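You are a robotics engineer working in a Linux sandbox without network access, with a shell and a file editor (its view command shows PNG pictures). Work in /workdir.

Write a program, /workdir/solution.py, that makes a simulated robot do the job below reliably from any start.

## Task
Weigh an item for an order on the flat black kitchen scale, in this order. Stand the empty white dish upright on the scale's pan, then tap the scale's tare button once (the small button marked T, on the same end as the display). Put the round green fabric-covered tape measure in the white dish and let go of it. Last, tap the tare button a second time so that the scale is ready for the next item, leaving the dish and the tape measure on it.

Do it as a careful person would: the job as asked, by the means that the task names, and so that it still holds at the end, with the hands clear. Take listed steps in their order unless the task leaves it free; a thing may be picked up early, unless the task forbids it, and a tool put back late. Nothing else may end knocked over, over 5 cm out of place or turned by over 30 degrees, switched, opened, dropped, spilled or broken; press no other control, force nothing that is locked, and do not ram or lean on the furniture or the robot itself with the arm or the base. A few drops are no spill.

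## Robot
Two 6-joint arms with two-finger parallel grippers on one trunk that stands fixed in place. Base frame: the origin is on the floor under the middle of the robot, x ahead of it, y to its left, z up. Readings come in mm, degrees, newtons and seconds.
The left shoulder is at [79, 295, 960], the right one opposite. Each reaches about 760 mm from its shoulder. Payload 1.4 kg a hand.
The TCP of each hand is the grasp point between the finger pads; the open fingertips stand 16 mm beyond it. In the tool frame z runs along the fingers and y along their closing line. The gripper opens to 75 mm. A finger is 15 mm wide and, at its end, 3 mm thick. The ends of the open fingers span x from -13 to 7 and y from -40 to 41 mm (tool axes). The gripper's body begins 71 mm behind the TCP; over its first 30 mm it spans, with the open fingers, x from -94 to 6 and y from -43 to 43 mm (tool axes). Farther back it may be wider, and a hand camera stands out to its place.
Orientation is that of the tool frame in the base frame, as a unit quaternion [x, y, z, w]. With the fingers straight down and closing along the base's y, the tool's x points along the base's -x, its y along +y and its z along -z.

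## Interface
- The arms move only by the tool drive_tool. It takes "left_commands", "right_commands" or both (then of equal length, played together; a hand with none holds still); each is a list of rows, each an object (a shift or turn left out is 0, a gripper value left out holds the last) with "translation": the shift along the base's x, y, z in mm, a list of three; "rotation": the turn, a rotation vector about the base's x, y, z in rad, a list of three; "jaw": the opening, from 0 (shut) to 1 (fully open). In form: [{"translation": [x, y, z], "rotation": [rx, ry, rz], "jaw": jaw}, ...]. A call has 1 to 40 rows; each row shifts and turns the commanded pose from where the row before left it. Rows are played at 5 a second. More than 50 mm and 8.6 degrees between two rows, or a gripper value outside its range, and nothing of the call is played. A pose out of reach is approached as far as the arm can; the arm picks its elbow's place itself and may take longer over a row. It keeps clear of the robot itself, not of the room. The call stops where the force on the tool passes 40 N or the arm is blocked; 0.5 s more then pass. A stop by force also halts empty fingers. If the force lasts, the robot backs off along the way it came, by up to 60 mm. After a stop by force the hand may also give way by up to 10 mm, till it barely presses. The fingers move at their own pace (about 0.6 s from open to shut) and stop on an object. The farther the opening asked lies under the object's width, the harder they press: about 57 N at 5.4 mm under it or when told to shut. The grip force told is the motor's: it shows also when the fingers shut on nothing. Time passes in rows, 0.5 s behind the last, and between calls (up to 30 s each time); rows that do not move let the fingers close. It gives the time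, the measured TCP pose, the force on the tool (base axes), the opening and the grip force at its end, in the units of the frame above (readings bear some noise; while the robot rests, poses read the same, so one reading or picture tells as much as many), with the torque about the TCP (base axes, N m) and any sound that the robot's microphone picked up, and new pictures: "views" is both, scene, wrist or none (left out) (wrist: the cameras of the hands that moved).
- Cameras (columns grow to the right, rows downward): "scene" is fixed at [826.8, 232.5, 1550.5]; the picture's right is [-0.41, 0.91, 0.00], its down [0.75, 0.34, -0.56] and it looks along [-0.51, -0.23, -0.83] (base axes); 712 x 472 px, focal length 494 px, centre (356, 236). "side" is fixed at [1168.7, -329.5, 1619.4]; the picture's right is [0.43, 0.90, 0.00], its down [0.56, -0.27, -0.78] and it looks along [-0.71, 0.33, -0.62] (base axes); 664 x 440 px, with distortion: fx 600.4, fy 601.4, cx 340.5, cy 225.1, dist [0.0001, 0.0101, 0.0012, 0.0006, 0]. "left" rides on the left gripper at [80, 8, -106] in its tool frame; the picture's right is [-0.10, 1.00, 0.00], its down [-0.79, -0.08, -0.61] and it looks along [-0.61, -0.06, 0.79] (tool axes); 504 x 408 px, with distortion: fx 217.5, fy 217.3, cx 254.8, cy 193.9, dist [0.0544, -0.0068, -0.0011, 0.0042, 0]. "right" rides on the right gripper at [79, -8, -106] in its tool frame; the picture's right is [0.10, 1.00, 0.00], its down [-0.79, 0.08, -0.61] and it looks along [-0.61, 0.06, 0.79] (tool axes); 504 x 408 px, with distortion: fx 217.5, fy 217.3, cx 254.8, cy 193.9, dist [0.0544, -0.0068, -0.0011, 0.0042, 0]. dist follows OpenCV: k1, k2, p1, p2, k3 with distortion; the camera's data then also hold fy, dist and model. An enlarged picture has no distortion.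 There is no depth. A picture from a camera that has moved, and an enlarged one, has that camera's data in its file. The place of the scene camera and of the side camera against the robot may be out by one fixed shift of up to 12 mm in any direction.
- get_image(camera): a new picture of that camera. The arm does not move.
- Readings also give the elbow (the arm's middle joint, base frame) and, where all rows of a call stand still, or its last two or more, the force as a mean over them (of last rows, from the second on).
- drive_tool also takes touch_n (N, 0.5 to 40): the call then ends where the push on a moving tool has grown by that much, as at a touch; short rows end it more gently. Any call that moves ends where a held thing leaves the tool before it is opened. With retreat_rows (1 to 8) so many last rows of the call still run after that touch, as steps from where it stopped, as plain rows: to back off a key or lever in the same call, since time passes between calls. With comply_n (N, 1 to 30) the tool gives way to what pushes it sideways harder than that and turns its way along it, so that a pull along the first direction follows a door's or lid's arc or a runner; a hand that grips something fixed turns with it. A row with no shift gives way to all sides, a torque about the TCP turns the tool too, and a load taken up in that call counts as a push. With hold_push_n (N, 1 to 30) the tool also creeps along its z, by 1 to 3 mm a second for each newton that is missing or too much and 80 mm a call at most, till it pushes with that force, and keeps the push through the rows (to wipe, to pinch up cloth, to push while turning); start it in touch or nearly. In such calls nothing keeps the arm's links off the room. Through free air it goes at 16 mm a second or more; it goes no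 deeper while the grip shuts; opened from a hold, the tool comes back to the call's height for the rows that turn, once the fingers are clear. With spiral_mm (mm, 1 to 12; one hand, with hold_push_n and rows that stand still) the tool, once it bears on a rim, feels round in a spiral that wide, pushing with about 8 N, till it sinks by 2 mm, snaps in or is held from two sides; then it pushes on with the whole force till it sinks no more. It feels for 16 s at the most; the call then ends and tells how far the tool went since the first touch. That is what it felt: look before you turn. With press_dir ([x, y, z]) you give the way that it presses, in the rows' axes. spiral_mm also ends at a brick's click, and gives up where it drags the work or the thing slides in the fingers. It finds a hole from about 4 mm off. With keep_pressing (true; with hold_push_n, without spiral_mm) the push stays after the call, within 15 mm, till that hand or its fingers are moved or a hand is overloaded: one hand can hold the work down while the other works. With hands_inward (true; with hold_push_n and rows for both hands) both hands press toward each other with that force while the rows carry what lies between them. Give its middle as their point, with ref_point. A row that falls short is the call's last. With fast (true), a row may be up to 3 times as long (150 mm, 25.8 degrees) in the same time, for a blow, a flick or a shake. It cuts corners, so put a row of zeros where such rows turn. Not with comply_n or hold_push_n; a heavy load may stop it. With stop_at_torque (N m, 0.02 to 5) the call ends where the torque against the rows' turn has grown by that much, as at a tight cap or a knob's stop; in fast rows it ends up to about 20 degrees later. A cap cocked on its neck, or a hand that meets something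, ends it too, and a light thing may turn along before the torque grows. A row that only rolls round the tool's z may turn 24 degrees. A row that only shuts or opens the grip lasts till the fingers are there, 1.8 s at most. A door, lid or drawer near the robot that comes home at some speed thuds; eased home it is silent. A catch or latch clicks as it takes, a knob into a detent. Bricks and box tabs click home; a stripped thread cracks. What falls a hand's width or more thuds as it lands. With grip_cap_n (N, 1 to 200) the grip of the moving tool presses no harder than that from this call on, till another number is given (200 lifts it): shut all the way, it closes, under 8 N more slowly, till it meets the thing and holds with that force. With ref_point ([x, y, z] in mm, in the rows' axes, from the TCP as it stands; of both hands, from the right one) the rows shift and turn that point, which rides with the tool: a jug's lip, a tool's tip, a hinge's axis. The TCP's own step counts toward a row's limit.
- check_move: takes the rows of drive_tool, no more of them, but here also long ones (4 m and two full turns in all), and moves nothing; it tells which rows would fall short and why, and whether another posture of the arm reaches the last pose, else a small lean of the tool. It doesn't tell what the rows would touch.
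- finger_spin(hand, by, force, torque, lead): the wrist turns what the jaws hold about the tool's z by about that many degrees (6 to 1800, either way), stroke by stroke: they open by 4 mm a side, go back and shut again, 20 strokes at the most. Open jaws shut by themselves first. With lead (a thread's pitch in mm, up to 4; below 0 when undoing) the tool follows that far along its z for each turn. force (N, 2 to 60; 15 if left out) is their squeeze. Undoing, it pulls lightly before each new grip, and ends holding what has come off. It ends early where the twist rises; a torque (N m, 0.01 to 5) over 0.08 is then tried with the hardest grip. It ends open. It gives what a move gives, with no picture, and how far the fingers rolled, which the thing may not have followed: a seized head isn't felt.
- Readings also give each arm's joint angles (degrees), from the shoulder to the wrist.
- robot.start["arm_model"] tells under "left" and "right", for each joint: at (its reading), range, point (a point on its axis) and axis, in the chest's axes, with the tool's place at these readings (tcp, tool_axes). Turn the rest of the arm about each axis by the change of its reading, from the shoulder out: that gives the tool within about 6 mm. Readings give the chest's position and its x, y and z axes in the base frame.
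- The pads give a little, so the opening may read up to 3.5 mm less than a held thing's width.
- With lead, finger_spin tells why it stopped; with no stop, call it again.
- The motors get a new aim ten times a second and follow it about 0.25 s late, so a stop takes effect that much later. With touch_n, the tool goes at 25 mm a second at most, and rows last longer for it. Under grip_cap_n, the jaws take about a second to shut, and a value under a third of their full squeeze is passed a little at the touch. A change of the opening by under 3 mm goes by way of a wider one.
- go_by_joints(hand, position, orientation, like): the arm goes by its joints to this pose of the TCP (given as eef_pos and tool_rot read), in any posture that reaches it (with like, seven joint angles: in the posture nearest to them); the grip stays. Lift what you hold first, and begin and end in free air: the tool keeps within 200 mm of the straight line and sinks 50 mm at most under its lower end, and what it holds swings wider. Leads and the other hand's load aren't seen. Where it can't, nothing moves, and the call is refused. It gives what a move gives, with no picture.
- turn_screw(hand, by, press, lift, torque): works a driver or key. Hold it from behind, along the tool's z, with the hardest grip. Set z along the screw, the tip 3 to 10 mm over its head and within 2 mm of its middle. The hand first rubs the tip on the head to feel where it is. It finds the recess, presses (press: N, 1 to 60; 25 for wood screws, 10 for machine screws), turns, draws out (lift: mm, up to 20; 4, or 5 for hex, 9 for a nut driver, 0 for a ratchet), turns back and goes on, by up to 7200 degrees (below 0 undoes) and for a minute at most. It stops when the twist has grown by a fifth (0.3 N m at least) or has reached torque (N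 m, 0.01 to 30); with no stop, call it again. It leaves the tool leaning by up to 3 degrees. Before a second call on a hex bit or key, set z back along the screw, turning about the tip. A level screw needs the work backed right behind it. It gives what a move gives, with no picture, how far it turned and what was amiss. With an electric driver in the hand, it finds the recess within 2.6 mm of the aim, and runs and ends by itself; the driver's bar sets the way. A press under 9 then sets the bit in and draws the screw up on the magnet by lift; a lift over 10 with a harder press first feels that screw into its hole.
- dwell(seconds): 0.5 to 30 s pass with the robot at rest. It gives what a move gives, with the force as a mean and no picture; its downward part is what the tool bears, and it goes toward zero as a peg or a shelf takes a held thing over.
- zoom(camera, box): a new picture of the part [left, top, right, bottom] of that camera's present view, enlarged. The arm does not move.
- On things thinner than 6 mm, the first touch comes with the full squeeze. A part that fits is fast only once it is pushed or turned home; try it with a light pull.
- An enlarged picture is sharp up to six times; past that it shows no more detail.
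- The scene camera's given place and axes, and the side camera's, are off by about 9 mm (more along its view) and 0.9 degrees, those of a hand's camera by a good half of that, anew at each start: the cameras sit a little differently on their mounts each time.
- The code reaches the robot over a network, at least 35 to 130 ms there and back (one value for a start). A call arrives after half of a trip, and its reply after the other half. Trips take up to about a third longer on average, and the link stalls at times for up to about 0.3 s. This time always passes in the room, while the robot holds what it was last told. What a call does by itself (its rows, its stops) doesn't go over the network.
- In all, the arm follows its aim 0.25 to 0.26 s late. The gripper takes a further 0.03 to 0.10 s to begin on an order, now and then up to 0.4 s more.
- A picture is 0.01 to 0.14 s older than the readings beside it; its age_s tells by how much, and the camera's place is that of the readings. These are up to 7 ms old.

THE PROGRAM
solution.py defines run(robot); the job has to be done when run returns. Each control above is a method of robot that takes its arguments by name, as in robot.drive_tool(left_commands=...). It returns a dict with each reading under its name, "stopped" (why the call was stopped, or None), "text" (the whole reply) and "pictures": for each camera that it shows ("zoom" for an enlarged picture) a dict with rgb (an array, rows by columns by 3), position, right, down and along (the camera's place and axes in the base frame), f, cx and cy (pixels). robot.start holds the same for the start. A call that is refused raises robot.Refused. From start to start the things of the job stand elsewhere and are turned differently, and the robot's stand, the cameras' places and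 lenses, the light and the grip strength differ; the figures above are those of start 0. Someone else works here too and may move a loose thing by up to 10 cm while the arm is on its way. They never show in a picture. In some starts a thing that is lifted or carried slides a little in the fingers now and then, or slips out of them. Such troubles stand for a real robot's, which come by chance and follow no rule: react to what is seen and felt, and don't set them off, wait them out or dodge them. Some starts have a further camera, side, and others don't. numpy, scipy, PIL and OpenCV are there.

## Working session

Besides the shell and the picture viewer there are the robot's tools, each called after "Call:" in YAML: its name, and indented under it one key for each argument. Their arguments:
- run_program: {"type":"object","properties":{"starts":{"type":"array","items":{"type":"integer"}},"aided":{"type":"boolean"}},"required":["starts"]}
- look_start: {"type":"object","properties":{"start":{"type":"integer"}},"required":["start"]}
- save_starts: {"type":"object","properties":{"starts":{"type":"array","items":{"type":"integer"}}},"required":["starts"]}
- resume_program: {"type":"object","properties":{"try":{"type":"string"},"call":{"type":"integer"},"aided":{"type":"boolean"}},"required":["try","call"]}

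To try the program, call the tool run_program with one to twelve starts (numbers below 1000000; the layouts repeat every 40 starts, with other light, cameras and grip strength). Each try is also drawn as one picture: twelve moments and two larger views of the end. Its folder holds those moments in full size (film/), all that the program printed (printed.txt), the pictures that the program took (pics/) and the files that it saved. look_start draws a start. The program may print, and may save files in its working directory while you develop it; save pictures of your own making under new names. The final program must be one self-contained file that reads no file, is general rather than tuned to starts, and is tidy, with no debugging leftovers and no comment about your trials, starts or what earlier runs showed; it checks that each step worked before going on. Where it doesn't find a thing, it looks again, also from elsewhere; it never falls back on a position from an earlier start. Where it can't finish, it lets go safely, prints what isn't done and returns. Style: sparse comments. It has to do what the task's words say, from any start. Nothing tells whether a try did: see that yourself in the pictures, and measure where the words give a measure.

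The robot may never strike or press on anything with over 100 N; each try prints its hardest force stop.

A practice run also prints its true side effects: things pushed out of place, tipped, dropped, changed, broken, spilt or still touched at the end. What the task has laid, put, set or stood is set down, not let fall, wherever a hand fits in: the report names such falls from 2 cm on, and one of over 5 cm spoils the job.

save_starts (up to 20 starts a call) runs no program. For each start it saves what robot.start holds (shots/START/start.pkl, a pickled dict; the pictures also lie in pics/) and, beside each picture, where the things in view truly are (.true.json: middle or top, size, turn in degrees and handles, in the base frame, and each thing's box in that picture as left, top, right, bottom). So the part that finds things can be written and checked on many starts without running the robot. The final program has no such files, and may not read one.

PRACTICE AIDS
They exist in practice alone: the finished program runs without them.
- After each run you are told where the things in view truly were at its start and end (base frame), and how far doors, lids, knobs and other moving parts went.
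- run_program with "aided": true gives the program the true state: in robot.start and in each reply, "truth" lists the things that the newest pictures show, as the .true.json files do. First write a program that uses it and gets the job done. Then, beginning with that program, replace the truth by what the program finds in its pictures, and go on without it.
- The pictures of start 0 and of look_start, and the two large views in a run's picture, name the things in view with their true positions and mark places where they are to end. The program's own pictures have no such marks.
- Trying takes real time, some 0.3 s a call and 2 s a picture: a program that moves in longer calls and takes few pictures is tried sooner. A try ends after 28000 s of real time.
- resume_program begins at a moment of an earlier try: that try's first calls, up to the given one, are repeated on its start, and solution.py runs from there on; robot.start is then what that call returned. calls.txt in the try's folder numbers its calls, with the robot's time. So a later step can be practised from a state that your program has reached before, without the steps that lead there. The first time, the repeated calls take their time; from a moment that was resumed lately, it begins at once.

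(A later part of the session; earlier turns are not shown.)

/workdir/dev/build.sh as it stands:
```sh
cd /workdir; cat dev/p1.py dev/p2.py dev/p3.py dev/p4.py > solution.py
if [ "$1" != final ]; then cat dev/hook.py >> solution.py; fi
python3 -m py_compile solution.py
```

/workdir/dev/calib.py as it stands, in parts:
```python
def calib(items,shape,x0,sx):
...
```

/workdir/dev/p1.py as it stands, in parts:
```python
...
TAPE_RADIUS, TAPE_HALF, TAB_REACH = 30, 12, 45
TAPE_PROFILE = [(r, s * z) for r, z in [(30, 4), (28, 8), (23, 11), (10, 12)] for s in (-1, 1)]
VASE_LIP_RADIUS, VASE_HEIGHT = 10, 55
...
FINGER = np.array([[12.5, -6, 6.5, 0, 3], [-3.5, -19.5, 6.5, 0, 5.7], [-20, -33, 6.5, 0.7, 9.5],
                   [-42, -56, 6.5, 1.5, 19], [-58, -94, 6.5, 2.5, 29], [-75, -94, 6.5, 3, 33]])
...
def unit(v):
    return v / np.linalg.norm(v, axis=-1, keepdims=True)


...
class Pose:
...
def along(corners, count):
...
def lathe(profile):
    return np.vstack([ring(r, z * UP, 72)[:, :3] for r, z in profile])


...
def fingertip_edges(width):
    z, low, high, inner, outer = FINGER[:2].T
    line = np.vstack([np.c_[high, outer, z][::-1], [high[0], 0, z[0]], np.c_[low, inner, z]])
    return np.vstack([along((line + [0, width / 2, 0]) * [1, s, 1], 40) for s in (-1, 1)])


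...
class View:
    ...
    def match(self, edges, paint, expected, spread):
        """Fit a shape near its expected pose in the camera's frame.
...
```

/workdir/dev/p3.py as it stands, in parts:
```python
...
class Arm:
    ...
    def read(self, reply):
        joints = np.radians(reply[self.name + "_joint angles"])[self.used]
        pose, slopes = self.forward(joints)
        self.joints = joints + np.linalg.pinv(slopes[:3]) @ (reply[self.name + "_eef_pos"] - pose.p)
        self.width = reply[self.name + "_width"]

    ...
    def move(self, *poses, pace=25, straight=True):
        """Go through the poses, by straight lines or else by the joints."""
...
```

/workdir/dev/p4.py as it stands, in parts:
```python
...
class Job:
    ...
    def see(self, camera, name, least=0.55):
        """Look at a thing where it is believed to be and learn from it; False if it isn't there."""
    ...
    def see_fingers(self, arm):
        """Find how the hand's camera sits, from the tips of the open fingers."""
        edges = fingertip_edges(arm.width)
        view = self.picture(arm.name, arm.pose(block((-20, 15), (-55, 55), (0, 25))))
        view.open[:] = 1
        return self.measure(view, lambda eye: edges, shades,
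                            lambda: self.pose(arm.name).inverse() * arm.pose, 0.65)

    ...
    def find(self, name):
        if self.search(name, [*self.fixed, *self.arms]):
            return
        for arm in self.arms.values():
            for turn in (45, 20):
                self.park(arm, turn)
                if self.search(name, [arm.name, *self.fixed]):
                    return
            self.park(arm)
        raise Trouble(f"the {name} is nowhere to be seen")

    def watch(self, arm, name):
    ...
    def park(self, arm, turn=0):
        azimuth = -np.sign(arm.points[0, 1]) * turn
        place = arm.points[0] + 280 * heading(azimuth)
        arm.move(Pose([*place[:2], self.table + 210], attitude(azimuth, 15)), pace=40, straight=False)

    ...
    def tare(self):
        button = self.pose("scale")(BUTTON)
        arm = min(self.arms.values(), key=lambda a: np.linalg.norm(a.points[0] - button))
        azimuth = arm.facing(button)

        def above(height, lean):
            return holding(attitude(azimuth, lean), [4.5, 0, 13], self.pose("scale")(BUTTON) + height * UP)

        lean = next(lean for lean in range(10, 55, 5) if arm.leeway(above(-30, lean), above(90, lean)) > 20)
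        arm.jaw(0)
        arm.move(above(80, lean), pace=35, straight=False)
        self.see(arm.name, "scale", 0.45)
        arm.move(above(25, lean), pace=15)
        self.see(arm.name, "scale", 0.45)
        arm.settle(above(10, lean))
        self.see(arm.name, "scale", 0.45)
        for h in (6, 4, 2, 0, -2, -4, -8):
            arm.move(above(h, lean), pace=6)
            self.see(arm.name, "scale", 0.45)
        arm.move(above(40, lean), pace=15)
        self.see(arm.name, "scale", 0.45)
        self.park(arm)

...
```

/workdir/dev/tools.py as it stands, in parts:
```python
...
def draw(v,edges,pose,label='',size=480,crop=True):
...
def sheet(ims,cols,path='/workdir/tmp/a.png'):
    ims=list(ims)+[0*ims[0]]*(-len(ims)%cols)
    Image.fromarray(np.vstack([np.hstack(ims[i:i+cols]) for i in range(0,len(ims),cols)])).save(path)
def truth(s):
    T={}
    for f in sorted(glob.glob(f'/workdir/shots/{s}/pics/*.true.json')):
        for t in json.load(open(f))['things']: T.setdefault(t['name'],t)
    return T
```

View /workdir/tmp/a.png

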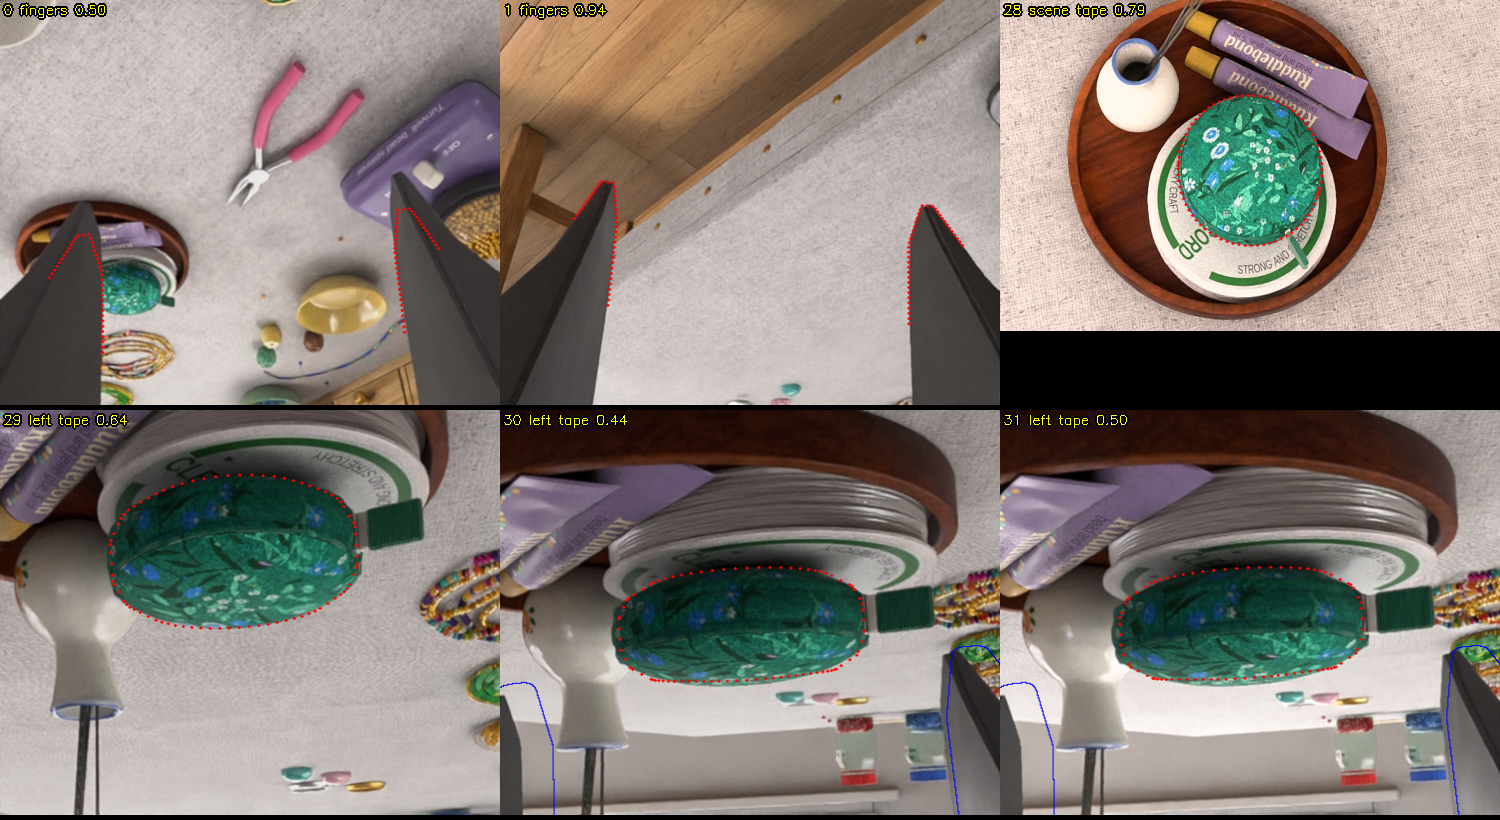

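```bash
cd /workdir/dev; cat calib.py; cat > /tmp/t.py <<'E'
from tools import *
sys.path.insert(0,'/workdir')
exec(open('/workdir/dev/p1.py').read());exec(open('/workdir/dev/p2.py').read());exec(open('/workdir/dev/p3.py').read())
L=pickle.load(open('/workdir/runs/005_start0/log.pkl','rb'))
Image.fromarray(np.hstack([cv2.resize(L[i]['view']['rgb'],None,fx=1.7,fy=1.7,interpolation=cv2.INTER_CUBIC) for i in (29,30)])).save('/workdir/tmp/a.png')
for i in (0,29,30,31): print(L[i]['view']['rgb'].shape,L[i]['view']['f'],L[i]['expected'][0],L[i]['pose'][0],np.sqrt(np.diag(L[i]['spread']))*[1,1,1,57,57,57])
print(truth(0)['fabric covered tape measure'], truth(0)['tape measure rewind button'],truth(0)['tape measure pull tab'])
E
PYTHONPATH=. python3 /tmp/t.py
```

```text
def calib(items,shape,x0,sx):
    x0=np.array(x0,float);x=x0.copy()
    for it in range(4):
        A=np.diag(1/np.array(sx,float)**2);b=A@(x0-x);Q=[]
        for v,e,paint,sig in items:
            ed=lambda eye:shape(eye,x)
            S=np.diag(np.repeat(sig,3)**2)
            p,I,q=v.match(ed,paint,e,S);Q.append(q)
            at,n,mo=v.trace(ed,p);off,sh=nearest_edges(blur(np.float32(v.rgb)+25,.8),at,n,5 if it<2 else 3)
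            J=np.einsum('ni,nij->nj',n,mo)
            K=[]
            for d in np.eye(len(x))*.01:
                a2=v.trace(lambda eye:shape(eye,x+d,x),p)[0]
                K.append(((a2-at)*n).sum(1)/.01 if len(a2)==len(at) and abs(a2-at).max()<.5 else 0*off)
            K=np.array(K).T
            w=(sh&v.shows(at))/(1+(off/(3 if it<2 else 1.2))**2)**2
            H=np.linalg.inv(J.T@(J*w[:,None])+np.linalg.inv(S));C=K.T@(J*w[:,None])
            A+=K.T@(K*w[:,None])-C@H@C.T;b+=K.T@(w*off)-C@H@(J.T@(w*off)-np.linalg.inv(S)@(p-e))
        x=x+np.linalg.solve(A,b);print(np.round(x,2).tolist(),np.round(Q,2).tolist())
    print('sd',np.sqrt(np.diag(np.linalg.inv(A))).round(2).tolist())Traceback (most recent call last):
  File "/tmp/t.py", line 1, in <module>
    from tools import *
  File "/workdir/dev/tools.py", line 3, in <module>
    import numpy as np,cv2
ModuleNotFoundError: No module named 'cv2'
```

View /workdir/tmp/a.png

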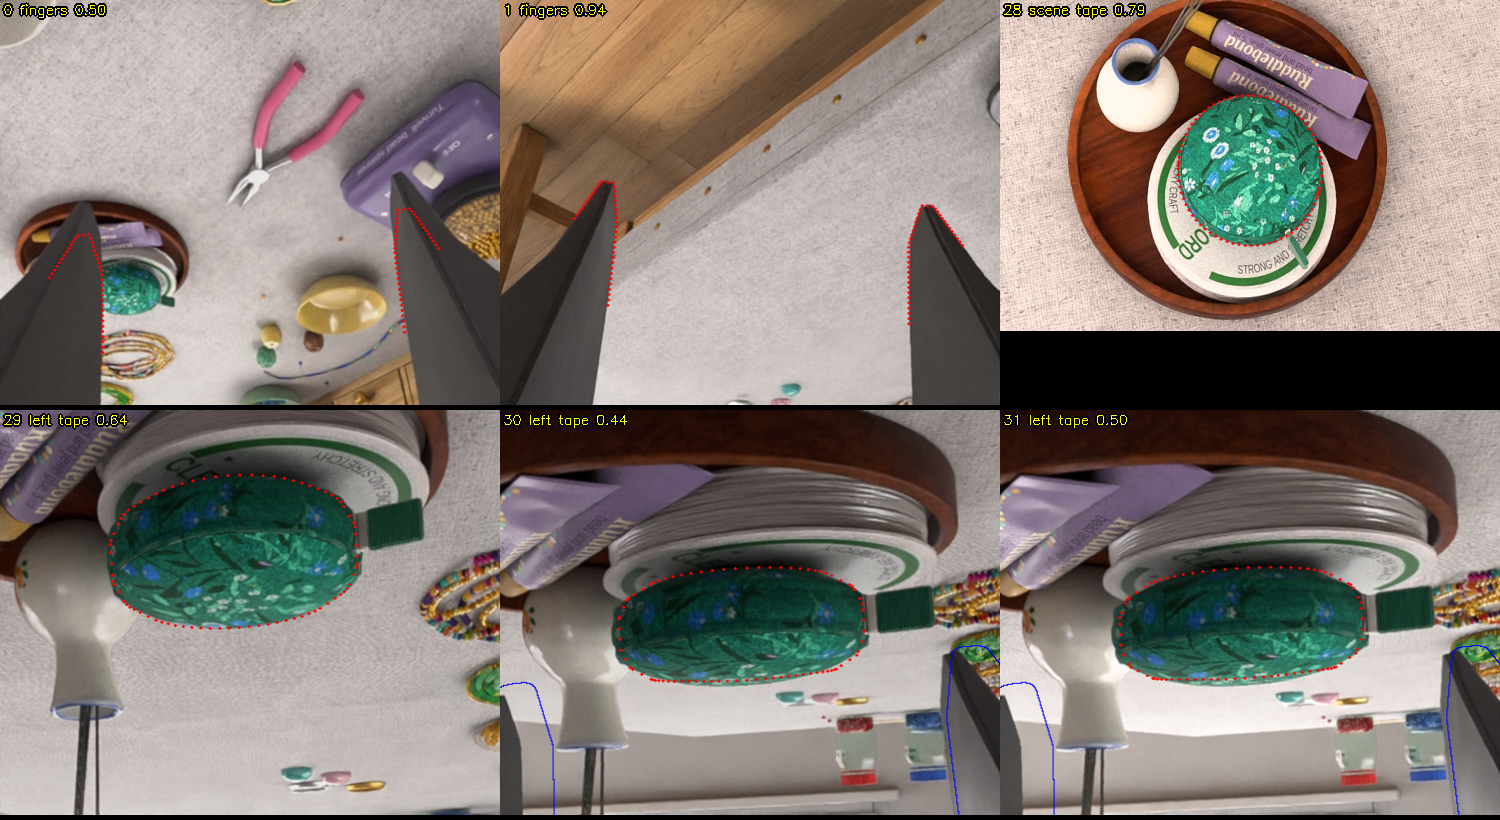

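```bash
cd /workdir/dev; cat >> tools.py <<'E'
def lib(g,parts='123'):
    for k in parts: exec(open(f'/workdir/dev/p{k}.py').read(),g)
def log(run):
    return pickle.load(open(glob.glob(f'/workdir/runs/{run}')[0]+'/log.pkl','rb'))
def logview(g,l):
    v=g['View'].__new__(g['View']);v.__dict__.update(l['view']);v.pose=g['Pose'](*l['view']['pose']);return v
E
cat > t.py <<'E'
from tools import *
lib(globals())
L=log('005_start0')
Image.fromarray(np.hstack([cv2.resize(L[i]['view']['rgb'],(900,730),interpolation=cv2.INTER_CUBIC) for i in (29,30)])).save('/workdir/tmp/a.png')
for i in (0,29,30,31): print(L[i]['view']['rgb'].shape,L[i]['view']['f'],L[i]['expected'][0],L[i]['pose'][0],np.sqrt(np.diag(L[i]['spread']))*[1,1,1,57,57,57])
print(truth(0)['fabric covered tape measure'], truth(0)['tape measure rewind button'],truth(0)['tape measure pull tab'])
E
python3 t.py
```

```text
(408, 504, 3) [570.7 570.7] [  0.1  -1.9 133.2] [ -1.6   9.3 130.9] [4.1 4.1 4.  0.5 0.5 0.5]
(408, 504, 3) [951.5 951.5] [  1.2 -71.4 232. ] [ -3.2 -89.8 232.8] [9.3 7.7 6.9 2.  1.3 2.5]
(408, 504, 3) [828.5 828.5] [  3.3 -28.4 201.3] [  0.9 -28.4 204.3] [4.  3.2 3.4 0.8 1.2 1. ]
(408, 504, 3) [828.5 828.5] [  3.3 -28.4 201.3] [  0.9 -29.  205.6] [12.6  3.3 12.5  0.8  1.2  1. ]Traceback (most recent call last):
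  File "/workdir/dev/t.py", line 6, in <module>
    print(truth(0)['fabric covered tape measure'], truth(0)['tape measure rewind button'],truth(0)['tape measure pull tab'])
                                                   ~~~~~~~~^^^^^^^^^^^^^^^^^^^^^^^^^^^^^^
KeyError: 'tape measure rewind button'
```

View /workdir/tmp/a.png

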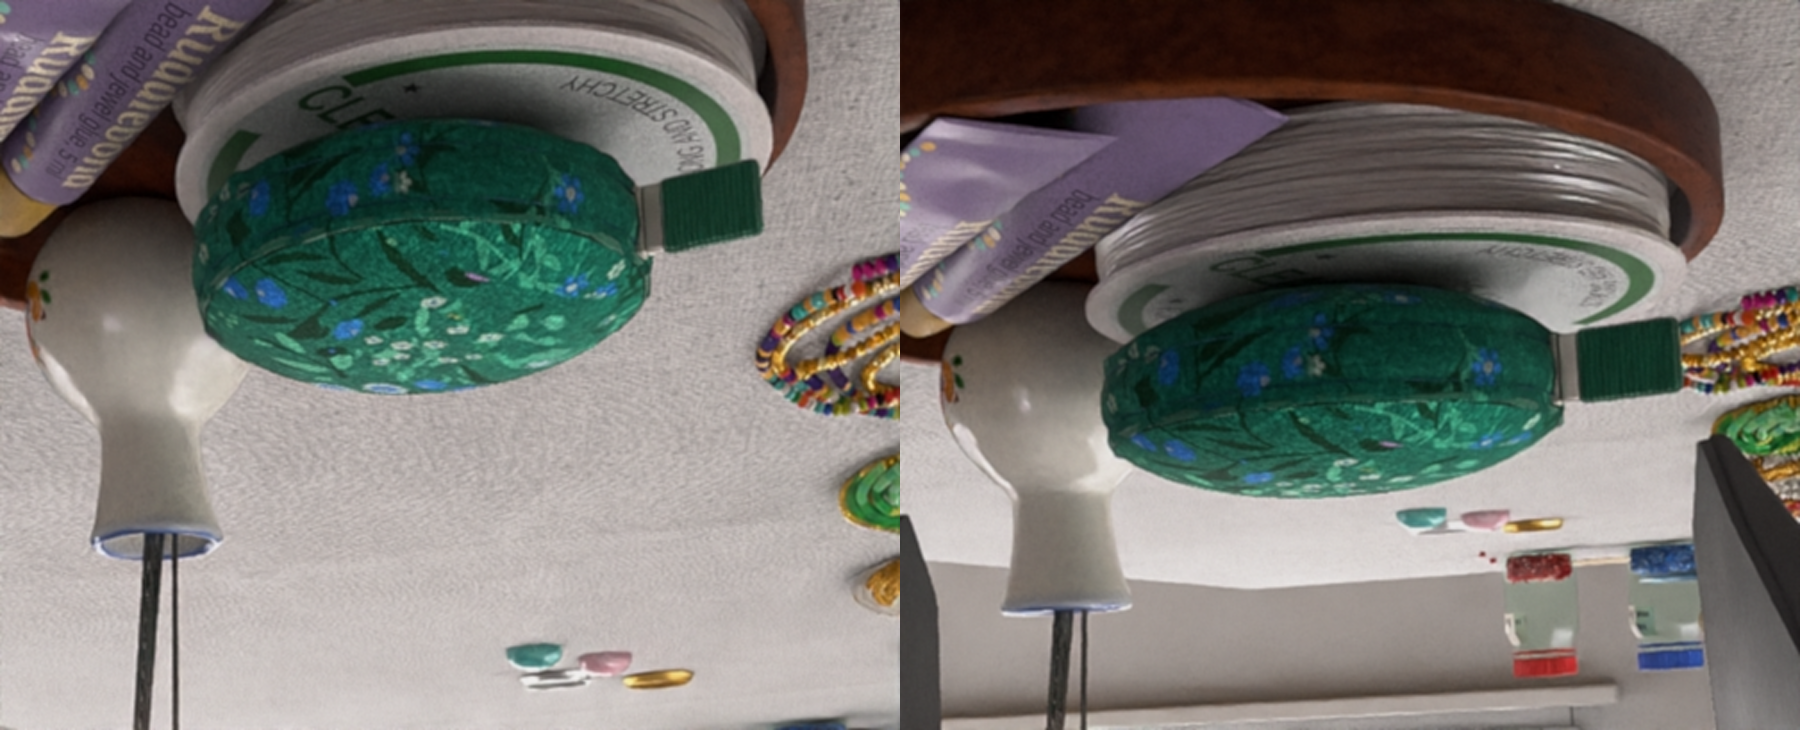

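```bash
cd /workdir/dev; cat > t.py <<'E'
from tools import *
lib(globals());exec(open('calib.py').read())
L=log('005_start0')
for s in range(20):
    T=truth(s)
    if 'tape measure rewind button' in T:
        print([T[k] for k in T if 'tape' in k]);break
print(truth(0)['fabric covered tape measure'])
def shape(eye,x,ref=None):
    def body(x): return lathe([(r,s*z) for r,z in [(30.5,x[0]),(29,x[1]),(24,x[2]),(17,x[3]),(8,x[4])] for s in (-1,1)])
    b=body(x);b0=body(x if ref is None else ref)
    ahead = unit(b0.mean(0) - eye);across = np.linalg.svd(ahead[None])[2][1:]
    flat = (b0 - eye) @ across.T / ((b0 - eye) @ ahead)[:, None]
    hull = cv2.convexHull(np.float32(1000 * flat), returnPoints=False)[:, 0]
    return along(b[np.r_[hull, hull[0]]], 80)
items=[(logview(globals(),L[i]),Pose(*L[i]['pose']),fabric,(10 if i>28 else 20,.06)) for i in (28,29,30,31)]
calib(items,shape,[6,7.3,9.5,11,12],[1]*5)
E
python3 t.py; grep -n "tape" /workdir/runs/005_start0/printed.txt | tail -12
```

```text
[{'name': 'fabric covered tape measure', 'centre': [579.0, 132.0, 790.0], 'size': [60.0, 60.0, 24.0], 'yaw': -105.0, 'tilt': 0, 'foot_top_z': [778.0, 801.0], 'box': [235, 239, 266, 262]}, {'name': 'tape measure rewind button', 'centre': [579.0, 132.0, 802.0], 'handles': [[579.0, 132.0, 803.0]], 'moves': 'slides', 'axis': [0.0, 0.0, -1.0], 'now': -0.0, 'shut_open': [0.0, 1.0], 'box': [242, 250, 260, 261]}]
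{'name': 'fabric covered tape measure', 'centre': [614.0, 167.0, 790.0], 'size': [60.0, 60.0, 24.0], 'yaw': -105.0, 'tilt': 0, 'foot_top_z': [778.0, 801.0], 'box': [226, 242, 255, 265]}
[5.89, 6.95, 9.33, 11.15, 12.0] [0.71, 0.76, 0.79, 0.8]
[5.55, 6.6, 9.1, 11.01, 12.0] [0.72, 0.8, 0.88, 0.86]
[5.53, 6.61, 9.19, 11.14, 12.0] [0.75, 0.76, 0.88, 0.86]
[5.38, 6.51, 9.13, 11.1, 12.0] [0.75, 0.79, 0.86, 0.86]
sd [0.15, 0.14, 0.14, 0.18, 1.0]
138:     -> True tape [617.5 169.5 801.3] tilt 2 onscale [-33.0 246.0 22.9] table 760.4 
141:   TRUE tape measure pull tab [637.0, 198.0, 790.0] None None 0.0
143:  #29 left tape q=0.64 d=[-4.4 -18.4 0.8 5.1 -0.5 0.6] sd=[9.3 7.7 6.9] chi=14 t=0.3
144:     -> True tape [619.6 167.0 799.5] tilt 1 onscale [-31.2 245.5 20.8] table 760.7 tip on scale [-124.1 265.2 95.2] in tool [12.6 -3.2 132.9]
147:  #30 left tape q=0.44 d=[-2.4 -0.1 2.9 -0.4 -0.4 0.2] sd=[4.0 3.2 3.4] chi=1 t=0.3
148:     -> False tape [619.6 167.0 799.5] tilt 1 onscale [-31.2 245.5 20.8] table 760.7 tip on scale [-91.5 256.0 36.5] in tool [-17.7 0.4 70.9]
149:  #31 left tape q=0.50 d=[-2.5 -0.6 4.3 0.1 -0.0 0.0] sd=[12.6 3.3 12.5] chi=0 t=0.3
150:     -> False tape [619.6 167.0 799.5] tilt 1 onscale [-31.2 245.5 20.8] table 760.7 tip on scale [-91.5 256.0 36.5] in tool [-17.7 0.4 70.9]
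159:    self.place_tape()
161:  File "solution.py", line 774, in place_tape
162:    self.watch(arm, "tape")
166:<run_path>.Trouble: the tape is not where it was
```

```bash
cd /workdir/dev; python3 - <<'E'
s=open('p1.py').read()
s=s.replace("[(30, 4), (28, 8), (23, 11), (10, 12)]","[(30.5, 5.4), (24, 9.1), (17, 11.1), (8, 12)]")
s=s.replace('''    z, low, high, inner, outer = FINGER[:2].T
    line = np.vstack([np.c_[high, outer, z][::-1], [high[0], 0, z[0]], np.c_[low, inner, z]])
    return np.vstack([along((line + [0, width / 2, 0]) * [1, s, 1], 40) for s in (-1, 1)])''','''    z, low, high, inner, outer = FINGER[:3].T
    line = np.vstack([np.c_[high, outer, z][::-1], [high[0], 0, z[0]], np.c_[low, inner, z][:2]])
    return np.vstack([along((line + [0, width / 2, 0]) * [1, s, 1], 50) for s in (-1, 1)])''')
open('p1n.py','w').write(s)
E
cat > t.py <<'E'
from tools import *
L=log('005_start0');ims=[]
for v in ('1','1n'):
    lib(globals(),[v,'2','3'])
    for i in (0,1):
        view=logview(globals(),L[i]);e=fingertip_edges(75)
        for paint in (shades,lambda rgb,k:np.log(np.float32(rgb)+25)*.3):
            p,I,q=view.match(lambda eye:e,paint,Pose(*L[i]['expected']),L[i]['spread'])
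            print(v,i,p-Pose(*L[i]['expected']),q);ims.append(draw(view,lambda eye:e,p,'%s %.2f'%(v,q)))
sheet(ims,4)
E
python3 t.py
```

```text
1 0 [-1.8 11.2 -2.3 -0.  -0.  -0. ] 0.5
1 0 [-2.4  2.6 -0.  -0.  -0.  -0. ] 0.775
1 1 [ 4.1  4.5 -2.  -0.  -0.  -0. ] 0.9375
1 1 [ 4.1  4.5 -2.  -0.  -0.  -0. ] 0.9375
1n 0 [-2.4  2.7 -0.1 -0.   0.  -0. ] 0.73
1n 0 [-2.4  2.7 -0.1 -0.   0.  -0. ] 0.76
1n 1 [ 4.1  4.6 -2.1  0.  -0.  -0. ] 0.9183673469387755
1n 1 [ 4.1  4.6 -2.1  0.  -0.  -0. ] 0.9183673469387755
```

View /workdir/tmp/a.png

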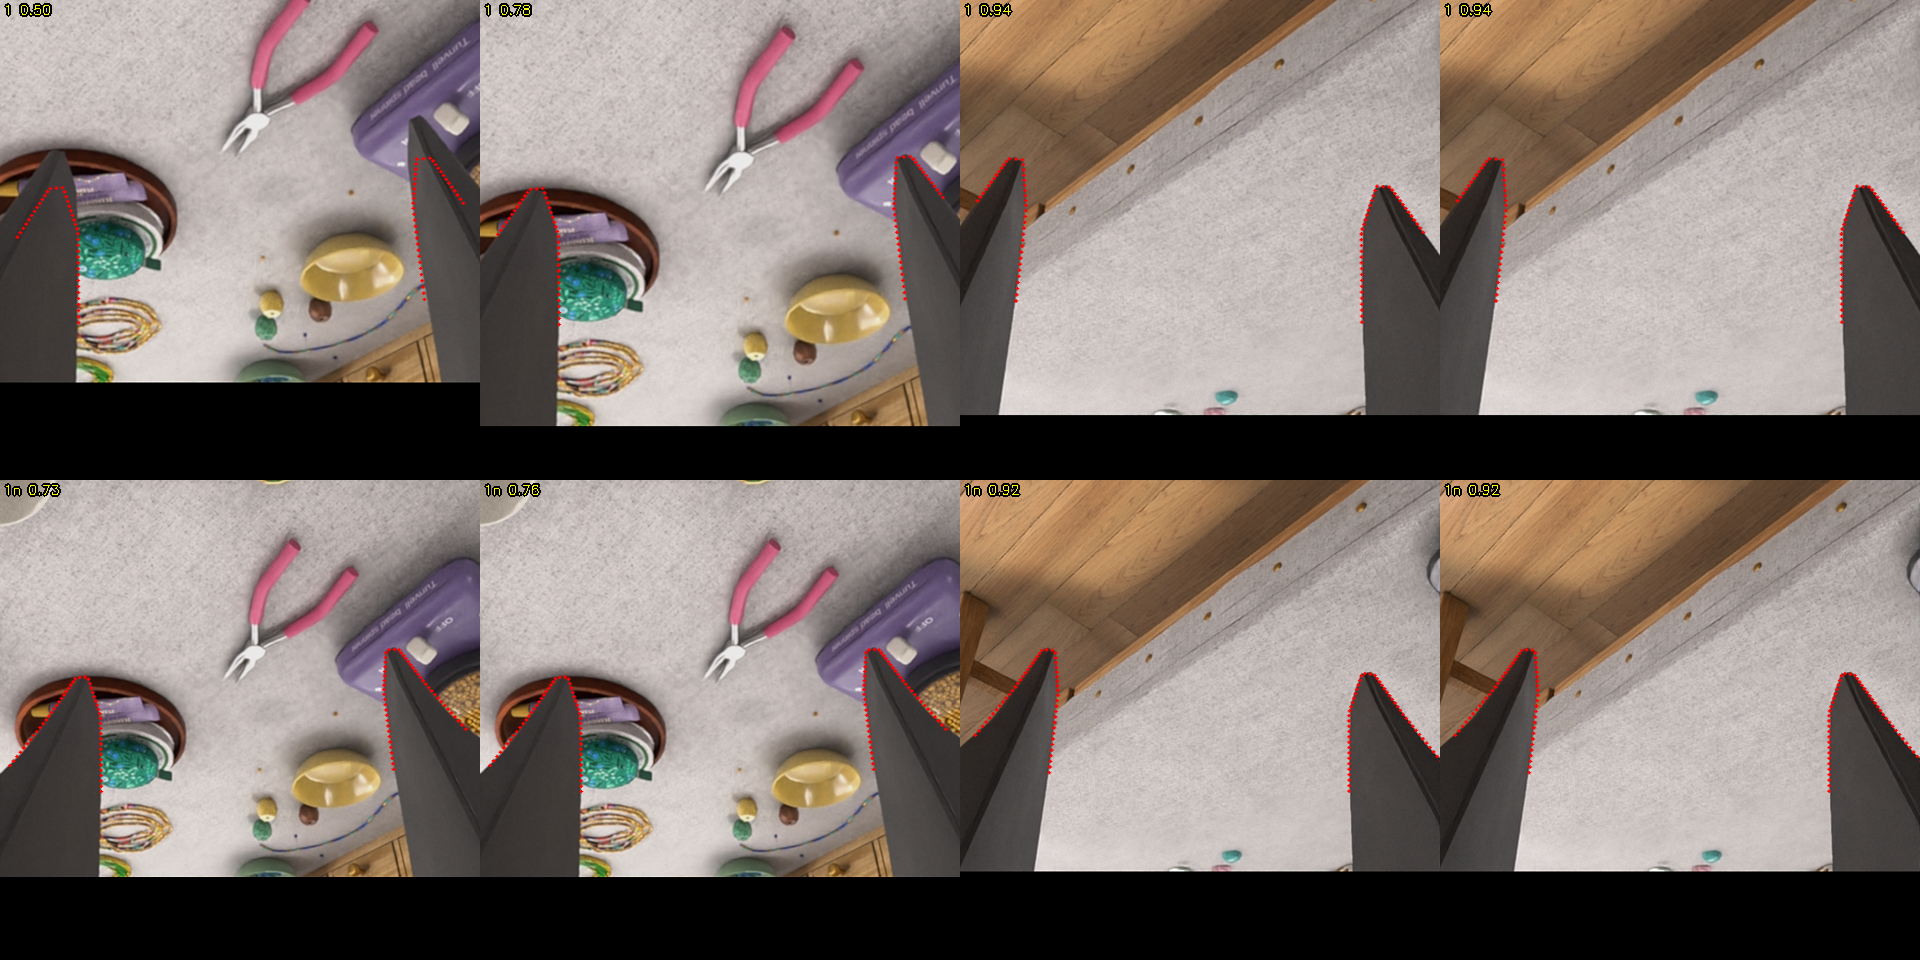

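```bash
cd /workdir/dev; mv p1n.py p1.py; python3 - <<'E'
s=open('p4.py').read()
s=s.replace('''        for h in (6, 4, 2, 0, -2, -4, -8):
            arm.move(above(h, lean), pace=6)
            self.see(arm.name, "scale", 0.45)
        arm.move(above(40, lean), pace=15)
''','''        arm.move(above(-7, lean), above(-7, lean), above(25, lean), pace=6)
''')
s=s.replace('''            self.park(arm)
            self.see_fingers(arm)
''','''            for turn in (0, 12, -12, 24):
                self.park(arm, turn)
                if self.see_fingers(arm):
                    break
''').replace("arm.pose, 0.65)","arm.pose, 0.75)")
open('p4.py','w').write(s)
E
sh build.sh
```

```text
(no output)
```

Call:
run_program:
  starts: [0,1,7]
  aided: true

```text
start 0: the program ran to its end; ended at 71 s after 69 calls; force stops 0; side effects: tape measure is still touched; tape tab is still touched; picture: runs/006_start0/film.png
truly, at the start (base frame, mm): glazed bead dish middle [348.0, 176.0, 772.0], turned 33.0 degrees; kitchen scale pan top [479.0, -15.0, 778.0], turned -45.0 degrees; kitchen scale tare button middle [445.0, -128.0, 779.0], slid to -0.0 (shut 0.0, open 2.0); fabric covered tape measure middle [614.0, 167.0, 790.0], turned -105.0 degrees; resin pendant middle [387.0, 324.0, 763.0], turned -15.0 degrees; resin pendant middle [363.0, 366.0, 763.0], turned -40.0 degrees; kitchen scale middle [467.0, -28.0, 769.0], turned -45.0 degrees; resin pendant middle [321.0, 390.0, 763.0], turned -65.0 degrees; round nose pliers handle middle [486.0, 304.0, 764.0], turned to -0.0 degrees (shut 0.0, open 13.0); round nose pliers middle [510.0, 316.0, 764.0], turned -37.0 degrees; spinner switch middle [507.0, 400.0, 802.0], turned to -20.0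 degrees (shut -20.0, open 20.0); silver bangle middle [276.0, 467.0, 763.0], turned -45.0 degrees; small glue tube middle [559.0, 157.0, 771.0], turned -4.0 degrees; long beading needle middle [592.0, 118.0, 826.0], turned -108.0 degrees; long beading needle middle [593.0, 117.0, 827.0], turned -107.0 degrees; glue tube cap middle [557.0, 120.0, 770.0], turned -4.0 degrees
truly, at the end (base frame, mm): glazed bead dish middle [481.0, -16.0, 790.0], turned 4.0 degrees; kitchen scale pan top [479.0, -15.0, 778.0], turned -45.0 degrees; kitchen scale tare button middle [445.0, -128.0, 779.0], slid to -0.0 (shut 0.0, open 2.0); fabric covered tape measure middle [614.0, 167.0, 790.0], turned -141.0 degrees; tape measure rewind button middle [614.0, 167.0, 802.0], slid to -0.0 (shut 0.0, open 1.0); thick clear elastic cord spool middle [623.0, 167.0, 771.0], turned -105.0 degrees; round wooden tray middle [603.0, 152.0, 766.0], turned -105.0 degrees; tape measure pull tab middle [651.0, 178.0, 790.0], slid to -0.0 (shut 0.0, open 1500.0); small glue tube middle [575.0, 165.0, 769.0], turned -3.0 degrees; small glue tube middle [559.0, 157.0, 771.0], turned -4.0 degrees; glue tube cap middle [573.0, 128.0, 770.0], turned -3.0 degrees; long beading needle middle [596.0, 118.0, 827.0], turned -108.0 degrees; long beading needle middle [592.0, 118.0, 826.0], turned -108.0 degrees; long beading needle middle [593.0, 117.0, 827.0], turned -107.0 degrees; long beading needle middle [591.0, 117.0, 826.0], turned -108.0 degrees; small flowered vase middle [598.0, 107.0, 789.0], turned -105.0 degrees
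truly, parts that move: kitchen scale tare button slides from 0 (shut) to 2 (open) mm: -0 at the start, -0 to -0 on the way, -0 at the end; round nose pliers handle turns from 0 (shut) to 13 (open) degrees: -0 at the start, -0 to -0 on the way, -0 at the end; spinner switch turns from -20 (shut) to 20 (open) degrees: -20 at the start, -20 to -20 on the way, -20 at the end; spinner turntable turns from 0 (shut) to 360 (open) degrees: 0 at the start, 0 to 0 on the way, 0 at the end; curing lamp start button slides from 0 (shut) to 2 (open) mm: -0 at the start, -0 to -0 on the way, -0 at the end; tool drawer slides from 0 (shut) to 320 (open) mm: 0 at the start, 0 to 0 on the way, 0 at the end; tape measure rewind button slides from 0 (shut) to 1 (open) mm: -0 at the start, -0 to -0 on the way, -0 at the end; tape measure pull tab slides from 0 (shut) to 1500 (open) mm: 0 at the start, 0 to 0 on the way, -0 at the end

start 1: the program ran to its end; ended at 259 s after 119 calls; force stops 0; side effects: none; picture: runs/006_start1/film.png
truly, at the start (base frame, mm): glazed bead dish middle [276.0, 85.0, 772.0], turned 99.0 degrees; kitchen scale pan top [444.0, -51.0, 778.0], turned -45.0 degrees; kitchen scale tare button middle [409.0, -163.0, 779.0], slid to -0.0 (shut 0.0, open 2.0); fabric covered tape measure middle [579.0, 132.0, 790.0], turned -105.0 degrees; resin pendant middle [351.0, 289.0, 763.0], turned -15.0 degrees; kitchen scale middle [431.0, -63.0, 769.0], turned -45.0 degrees; resin pendant middle [327.0, 331.0, 763.0], turned -40.0 degrees; round nose pliers handle middle [450.0, 268.0, 764.0], turned to -0.0 degrees (shut 0.0, open 13.0); resin pendant middle [286.0, 355.0, 763.0], turned -65.0 degrees; round nose pliers middle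 [475.0, 280.0, 764.0], turned -37.0 degrees; small glue tube middle [524.0, 122.0, 771.0], turned -4.0 degrees; glue tube cap middle [521.0, 84.0, 770.0], turned -4.0 degrees; spinner switch middle [472.0, 365.0, 802.0], turned to -20.0 degrees (shut -20.0, open 20.0); small glue tube middle [539.0, 130.0, 769.0], turned -3.0 degrees; glue tube cap middle [537.0, 92.0, 770.0], turned -3.0 degrees; tape measure rewind button middle [579.0, 132.0, 802.0], slid to -0.0 (shut 0.0, open 1.0)
truly, at the end (base frame, mm): glazed bead dish middle [276.0, 85.0, 772.0], turned 99.0 degrees; kitchen scale pan top [444.0, -51.0, 778.0], turned -45.0 degrees; kitchen scale tare button middle [409.0, -163.0, 779.0], slid to -0.0 (shut 0.0, open 2.0); fabric covered tape measure middle [579.0, 132.0, 790.0], turned -105.0 degrees; round nose pliers handle middle [450.0, 268.0, 764.0], turned to -0.0 degrees (shut 0.0, open 13.0); round nose pliers middle [475.0, 280.0, 764.0], turned -37.0 degrees; spinner switch middle [472.0, 365.0, 802.0], turned to -20.0 degrees (shut -20.0, open 20.0); resin pendant middle [351.0, 289.0, 763.0], turned -15.0 degrees; small glue tube middle [524.0, 122.0, 771.0], turned -4.0 degrees; long beading needle middle [556.0, 82.0, 826.0], turned -108.0 degrees; long beading needle middle [557.0, 82.0, 826.0], turned -108.0 degrees; tape measure rewind button middle [579.0, 132.0, 802.0], slid to -0.0 (shut 0.0, open 1.0); long beading needle middle [558.0, 82.0, 827.0], turned -107.0 degrees; long beading needle middle [561.0, 83.0, 827.0], turned -108.0 degrees; small glue tube middle [539.0, 130.0, 769.0], turned -3.0 degrees; resin pendant middle [327.0, 331.0, 763.0], turned -40.0 degrees
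truly, parts that move: kitchen scale tare button slides from 0 (shut) to 2 (open) mm: -0 at the start, -0 to -0 on the way, -0 at the end; round nose pliers handle turns from 0 (shut) to 13 (open) degrees: -0 at the start, -0 to -0 on the way, -0 at the end; spinner switch turns from -20 (shut) to 20 (open) degrees: -20 at the start, -20 to -20 on the way, -20 at the end; tape measure rewind button slides from 0 (shut) to 1 (open) mm: -0 at the start, -0 to -0 on the way, -0 at the end; spinner turntable turns from 0 (shut) to 360 (open) degrees: 0 at the start, 0 to 0 on the way, 0 at the end; curing lamp start button slides from 0 (shut) to 2 (open) mm: -0 at the start, -0 to -0 on the way, -0 at the end; tool drawer slides from 0 (shut) to 320 (open) mm: 0 at the start, 0 to 0 on the way, 0 at the end; tape measure pull tab slides from 0 (shut) to 1500 (open) mm: 0 at the start, 0 to 0 on the way, 0 at the end

start 7: the program ran to its end; ended at 14 s after 14 calls; force stops 0; side effects: none; picture: runs/006_start7/film.png
truly, at the start (base frame, mm): glazed bead dish middle [339.0, 95.0, 772.0], turned -11.0 degrees; kitchen scale pan top [550.0, -16.0, 778.0], turned -45.0 degrees; kitchen scale tare button middle [515.0, -128.0, 779.0], slid to -0.0 (shut 0.0, open 2.0); fabric covered tape measure middle [685.0, 167.0, 790.0], turned -105.0 degrees; resin pendant middle [458.0, 324.0, 763.0], turned -15.0 degrees; kitchen scale middle [537.0, -28.0, 769.0], turned -45.0 degrees; resin pendant middle [433.0, 366.0, 763.0], turned -40.0 degrees; resin pendant middle [392.0, 390.0, 763.0], turned -65.0 degrees; tool drawer middle [367.0, 254.0, 641.0], slid to 0.0 (shut 0.0, open 320.0); round nose pliers handle middle [557.0, 303.0, 764.0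], turned to -0.0 degrees (shut 0.0, open 13.0); silver bangle middle [346.0, 467.0, 763.0], turned -45.0 degrees; brass ring middle [279.0, 484.0, 762.0], turned -45.0 degrees; round nose pliers middle [581.0, 316.0, 764.0], turned -37.0 degrees; small glue tube middle [630.0, 157.0, 771.0], turned -4.0 degrees; glue tube cap middle [627.0, 120.0, 770.0], turned -4.0 degrees; long beading needle middle [664.0, 117.0, 827.0], turned -107.0 degrees
truly, at the end (base frame, mm): glazed bead dish middle [342.0, 167.0, 772.0], turned -5.0 degrees; kitchen scale pan top [550.0, -16.0, 778.0], turned -45.0 degrees; kitchen scale tare button middle [515.0, -128.0, 779.0], slid to -0.0 (shut 0.0, open 2.0); fabric covered tape measure middle [685.0, 167.0, 790.0], turned -105.0 degrees; tool drawer middle [367.0, 254.0, 641.0], slid to 0.0 (shut 0.0, open 320.0); resin pendant middle [458.0, 324.0, 763.0], turned -15.0 degrees; resin pendant middle [392.0, 390.0, 763.0], turned -65.0 degrees; resin pendant middle [433.0, 366.0, 763.0], turned -40.0 degrees; kitchen scale middle [537.0, -28.0, 769.0], turned -45.0 degrees; round nose pliers handle middle [557.0, 303.0, 764.0], turned to -0.0 degrees (shut 0.0, open 13.0); silver bangle middle [346.0, 467.0, 763.0], turned -45.0 degrees; brass ring middle [279.0, 484.0, 762.0], turned -45.0 degrees; glue tube cap middle [627.0, 120.0, 770.0], turned -4.0 degrees; round nose pliers middle [581.0, 316.0, 764.0], turned -37.0 degrees; small glue tube middle [630.0, 157.0, 771.0], turned -4.0 degrees; glue tube cap middle [644.0, 127.0, 770.0], turned -3.0 degrees
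truly, parts that move: kitchen scale tare button slides from 0 (shut) to 2 (open) mm: -0 at the start, -0 to -0 on the way, -0 at the end; tool drawer slides from 0 (shut) to 320 (open) mm: 0 at the start, 0 to 0 on the way, 0 at the end; round nose pliers handle turns from 0 (shut) to 13 (open) degrees: -0 at the start, -0 to -0 on the way, -0 at the end; spinner switch turns from -20 (shut) to 20 (open) degrees: -20 at the start, -20 to -20 on the way, -20 at the end; curing lamp start button slides from 0 (shut) to 2 (open) mm: -0 at the start, -0 to -0 on the way, -0 at the end
```

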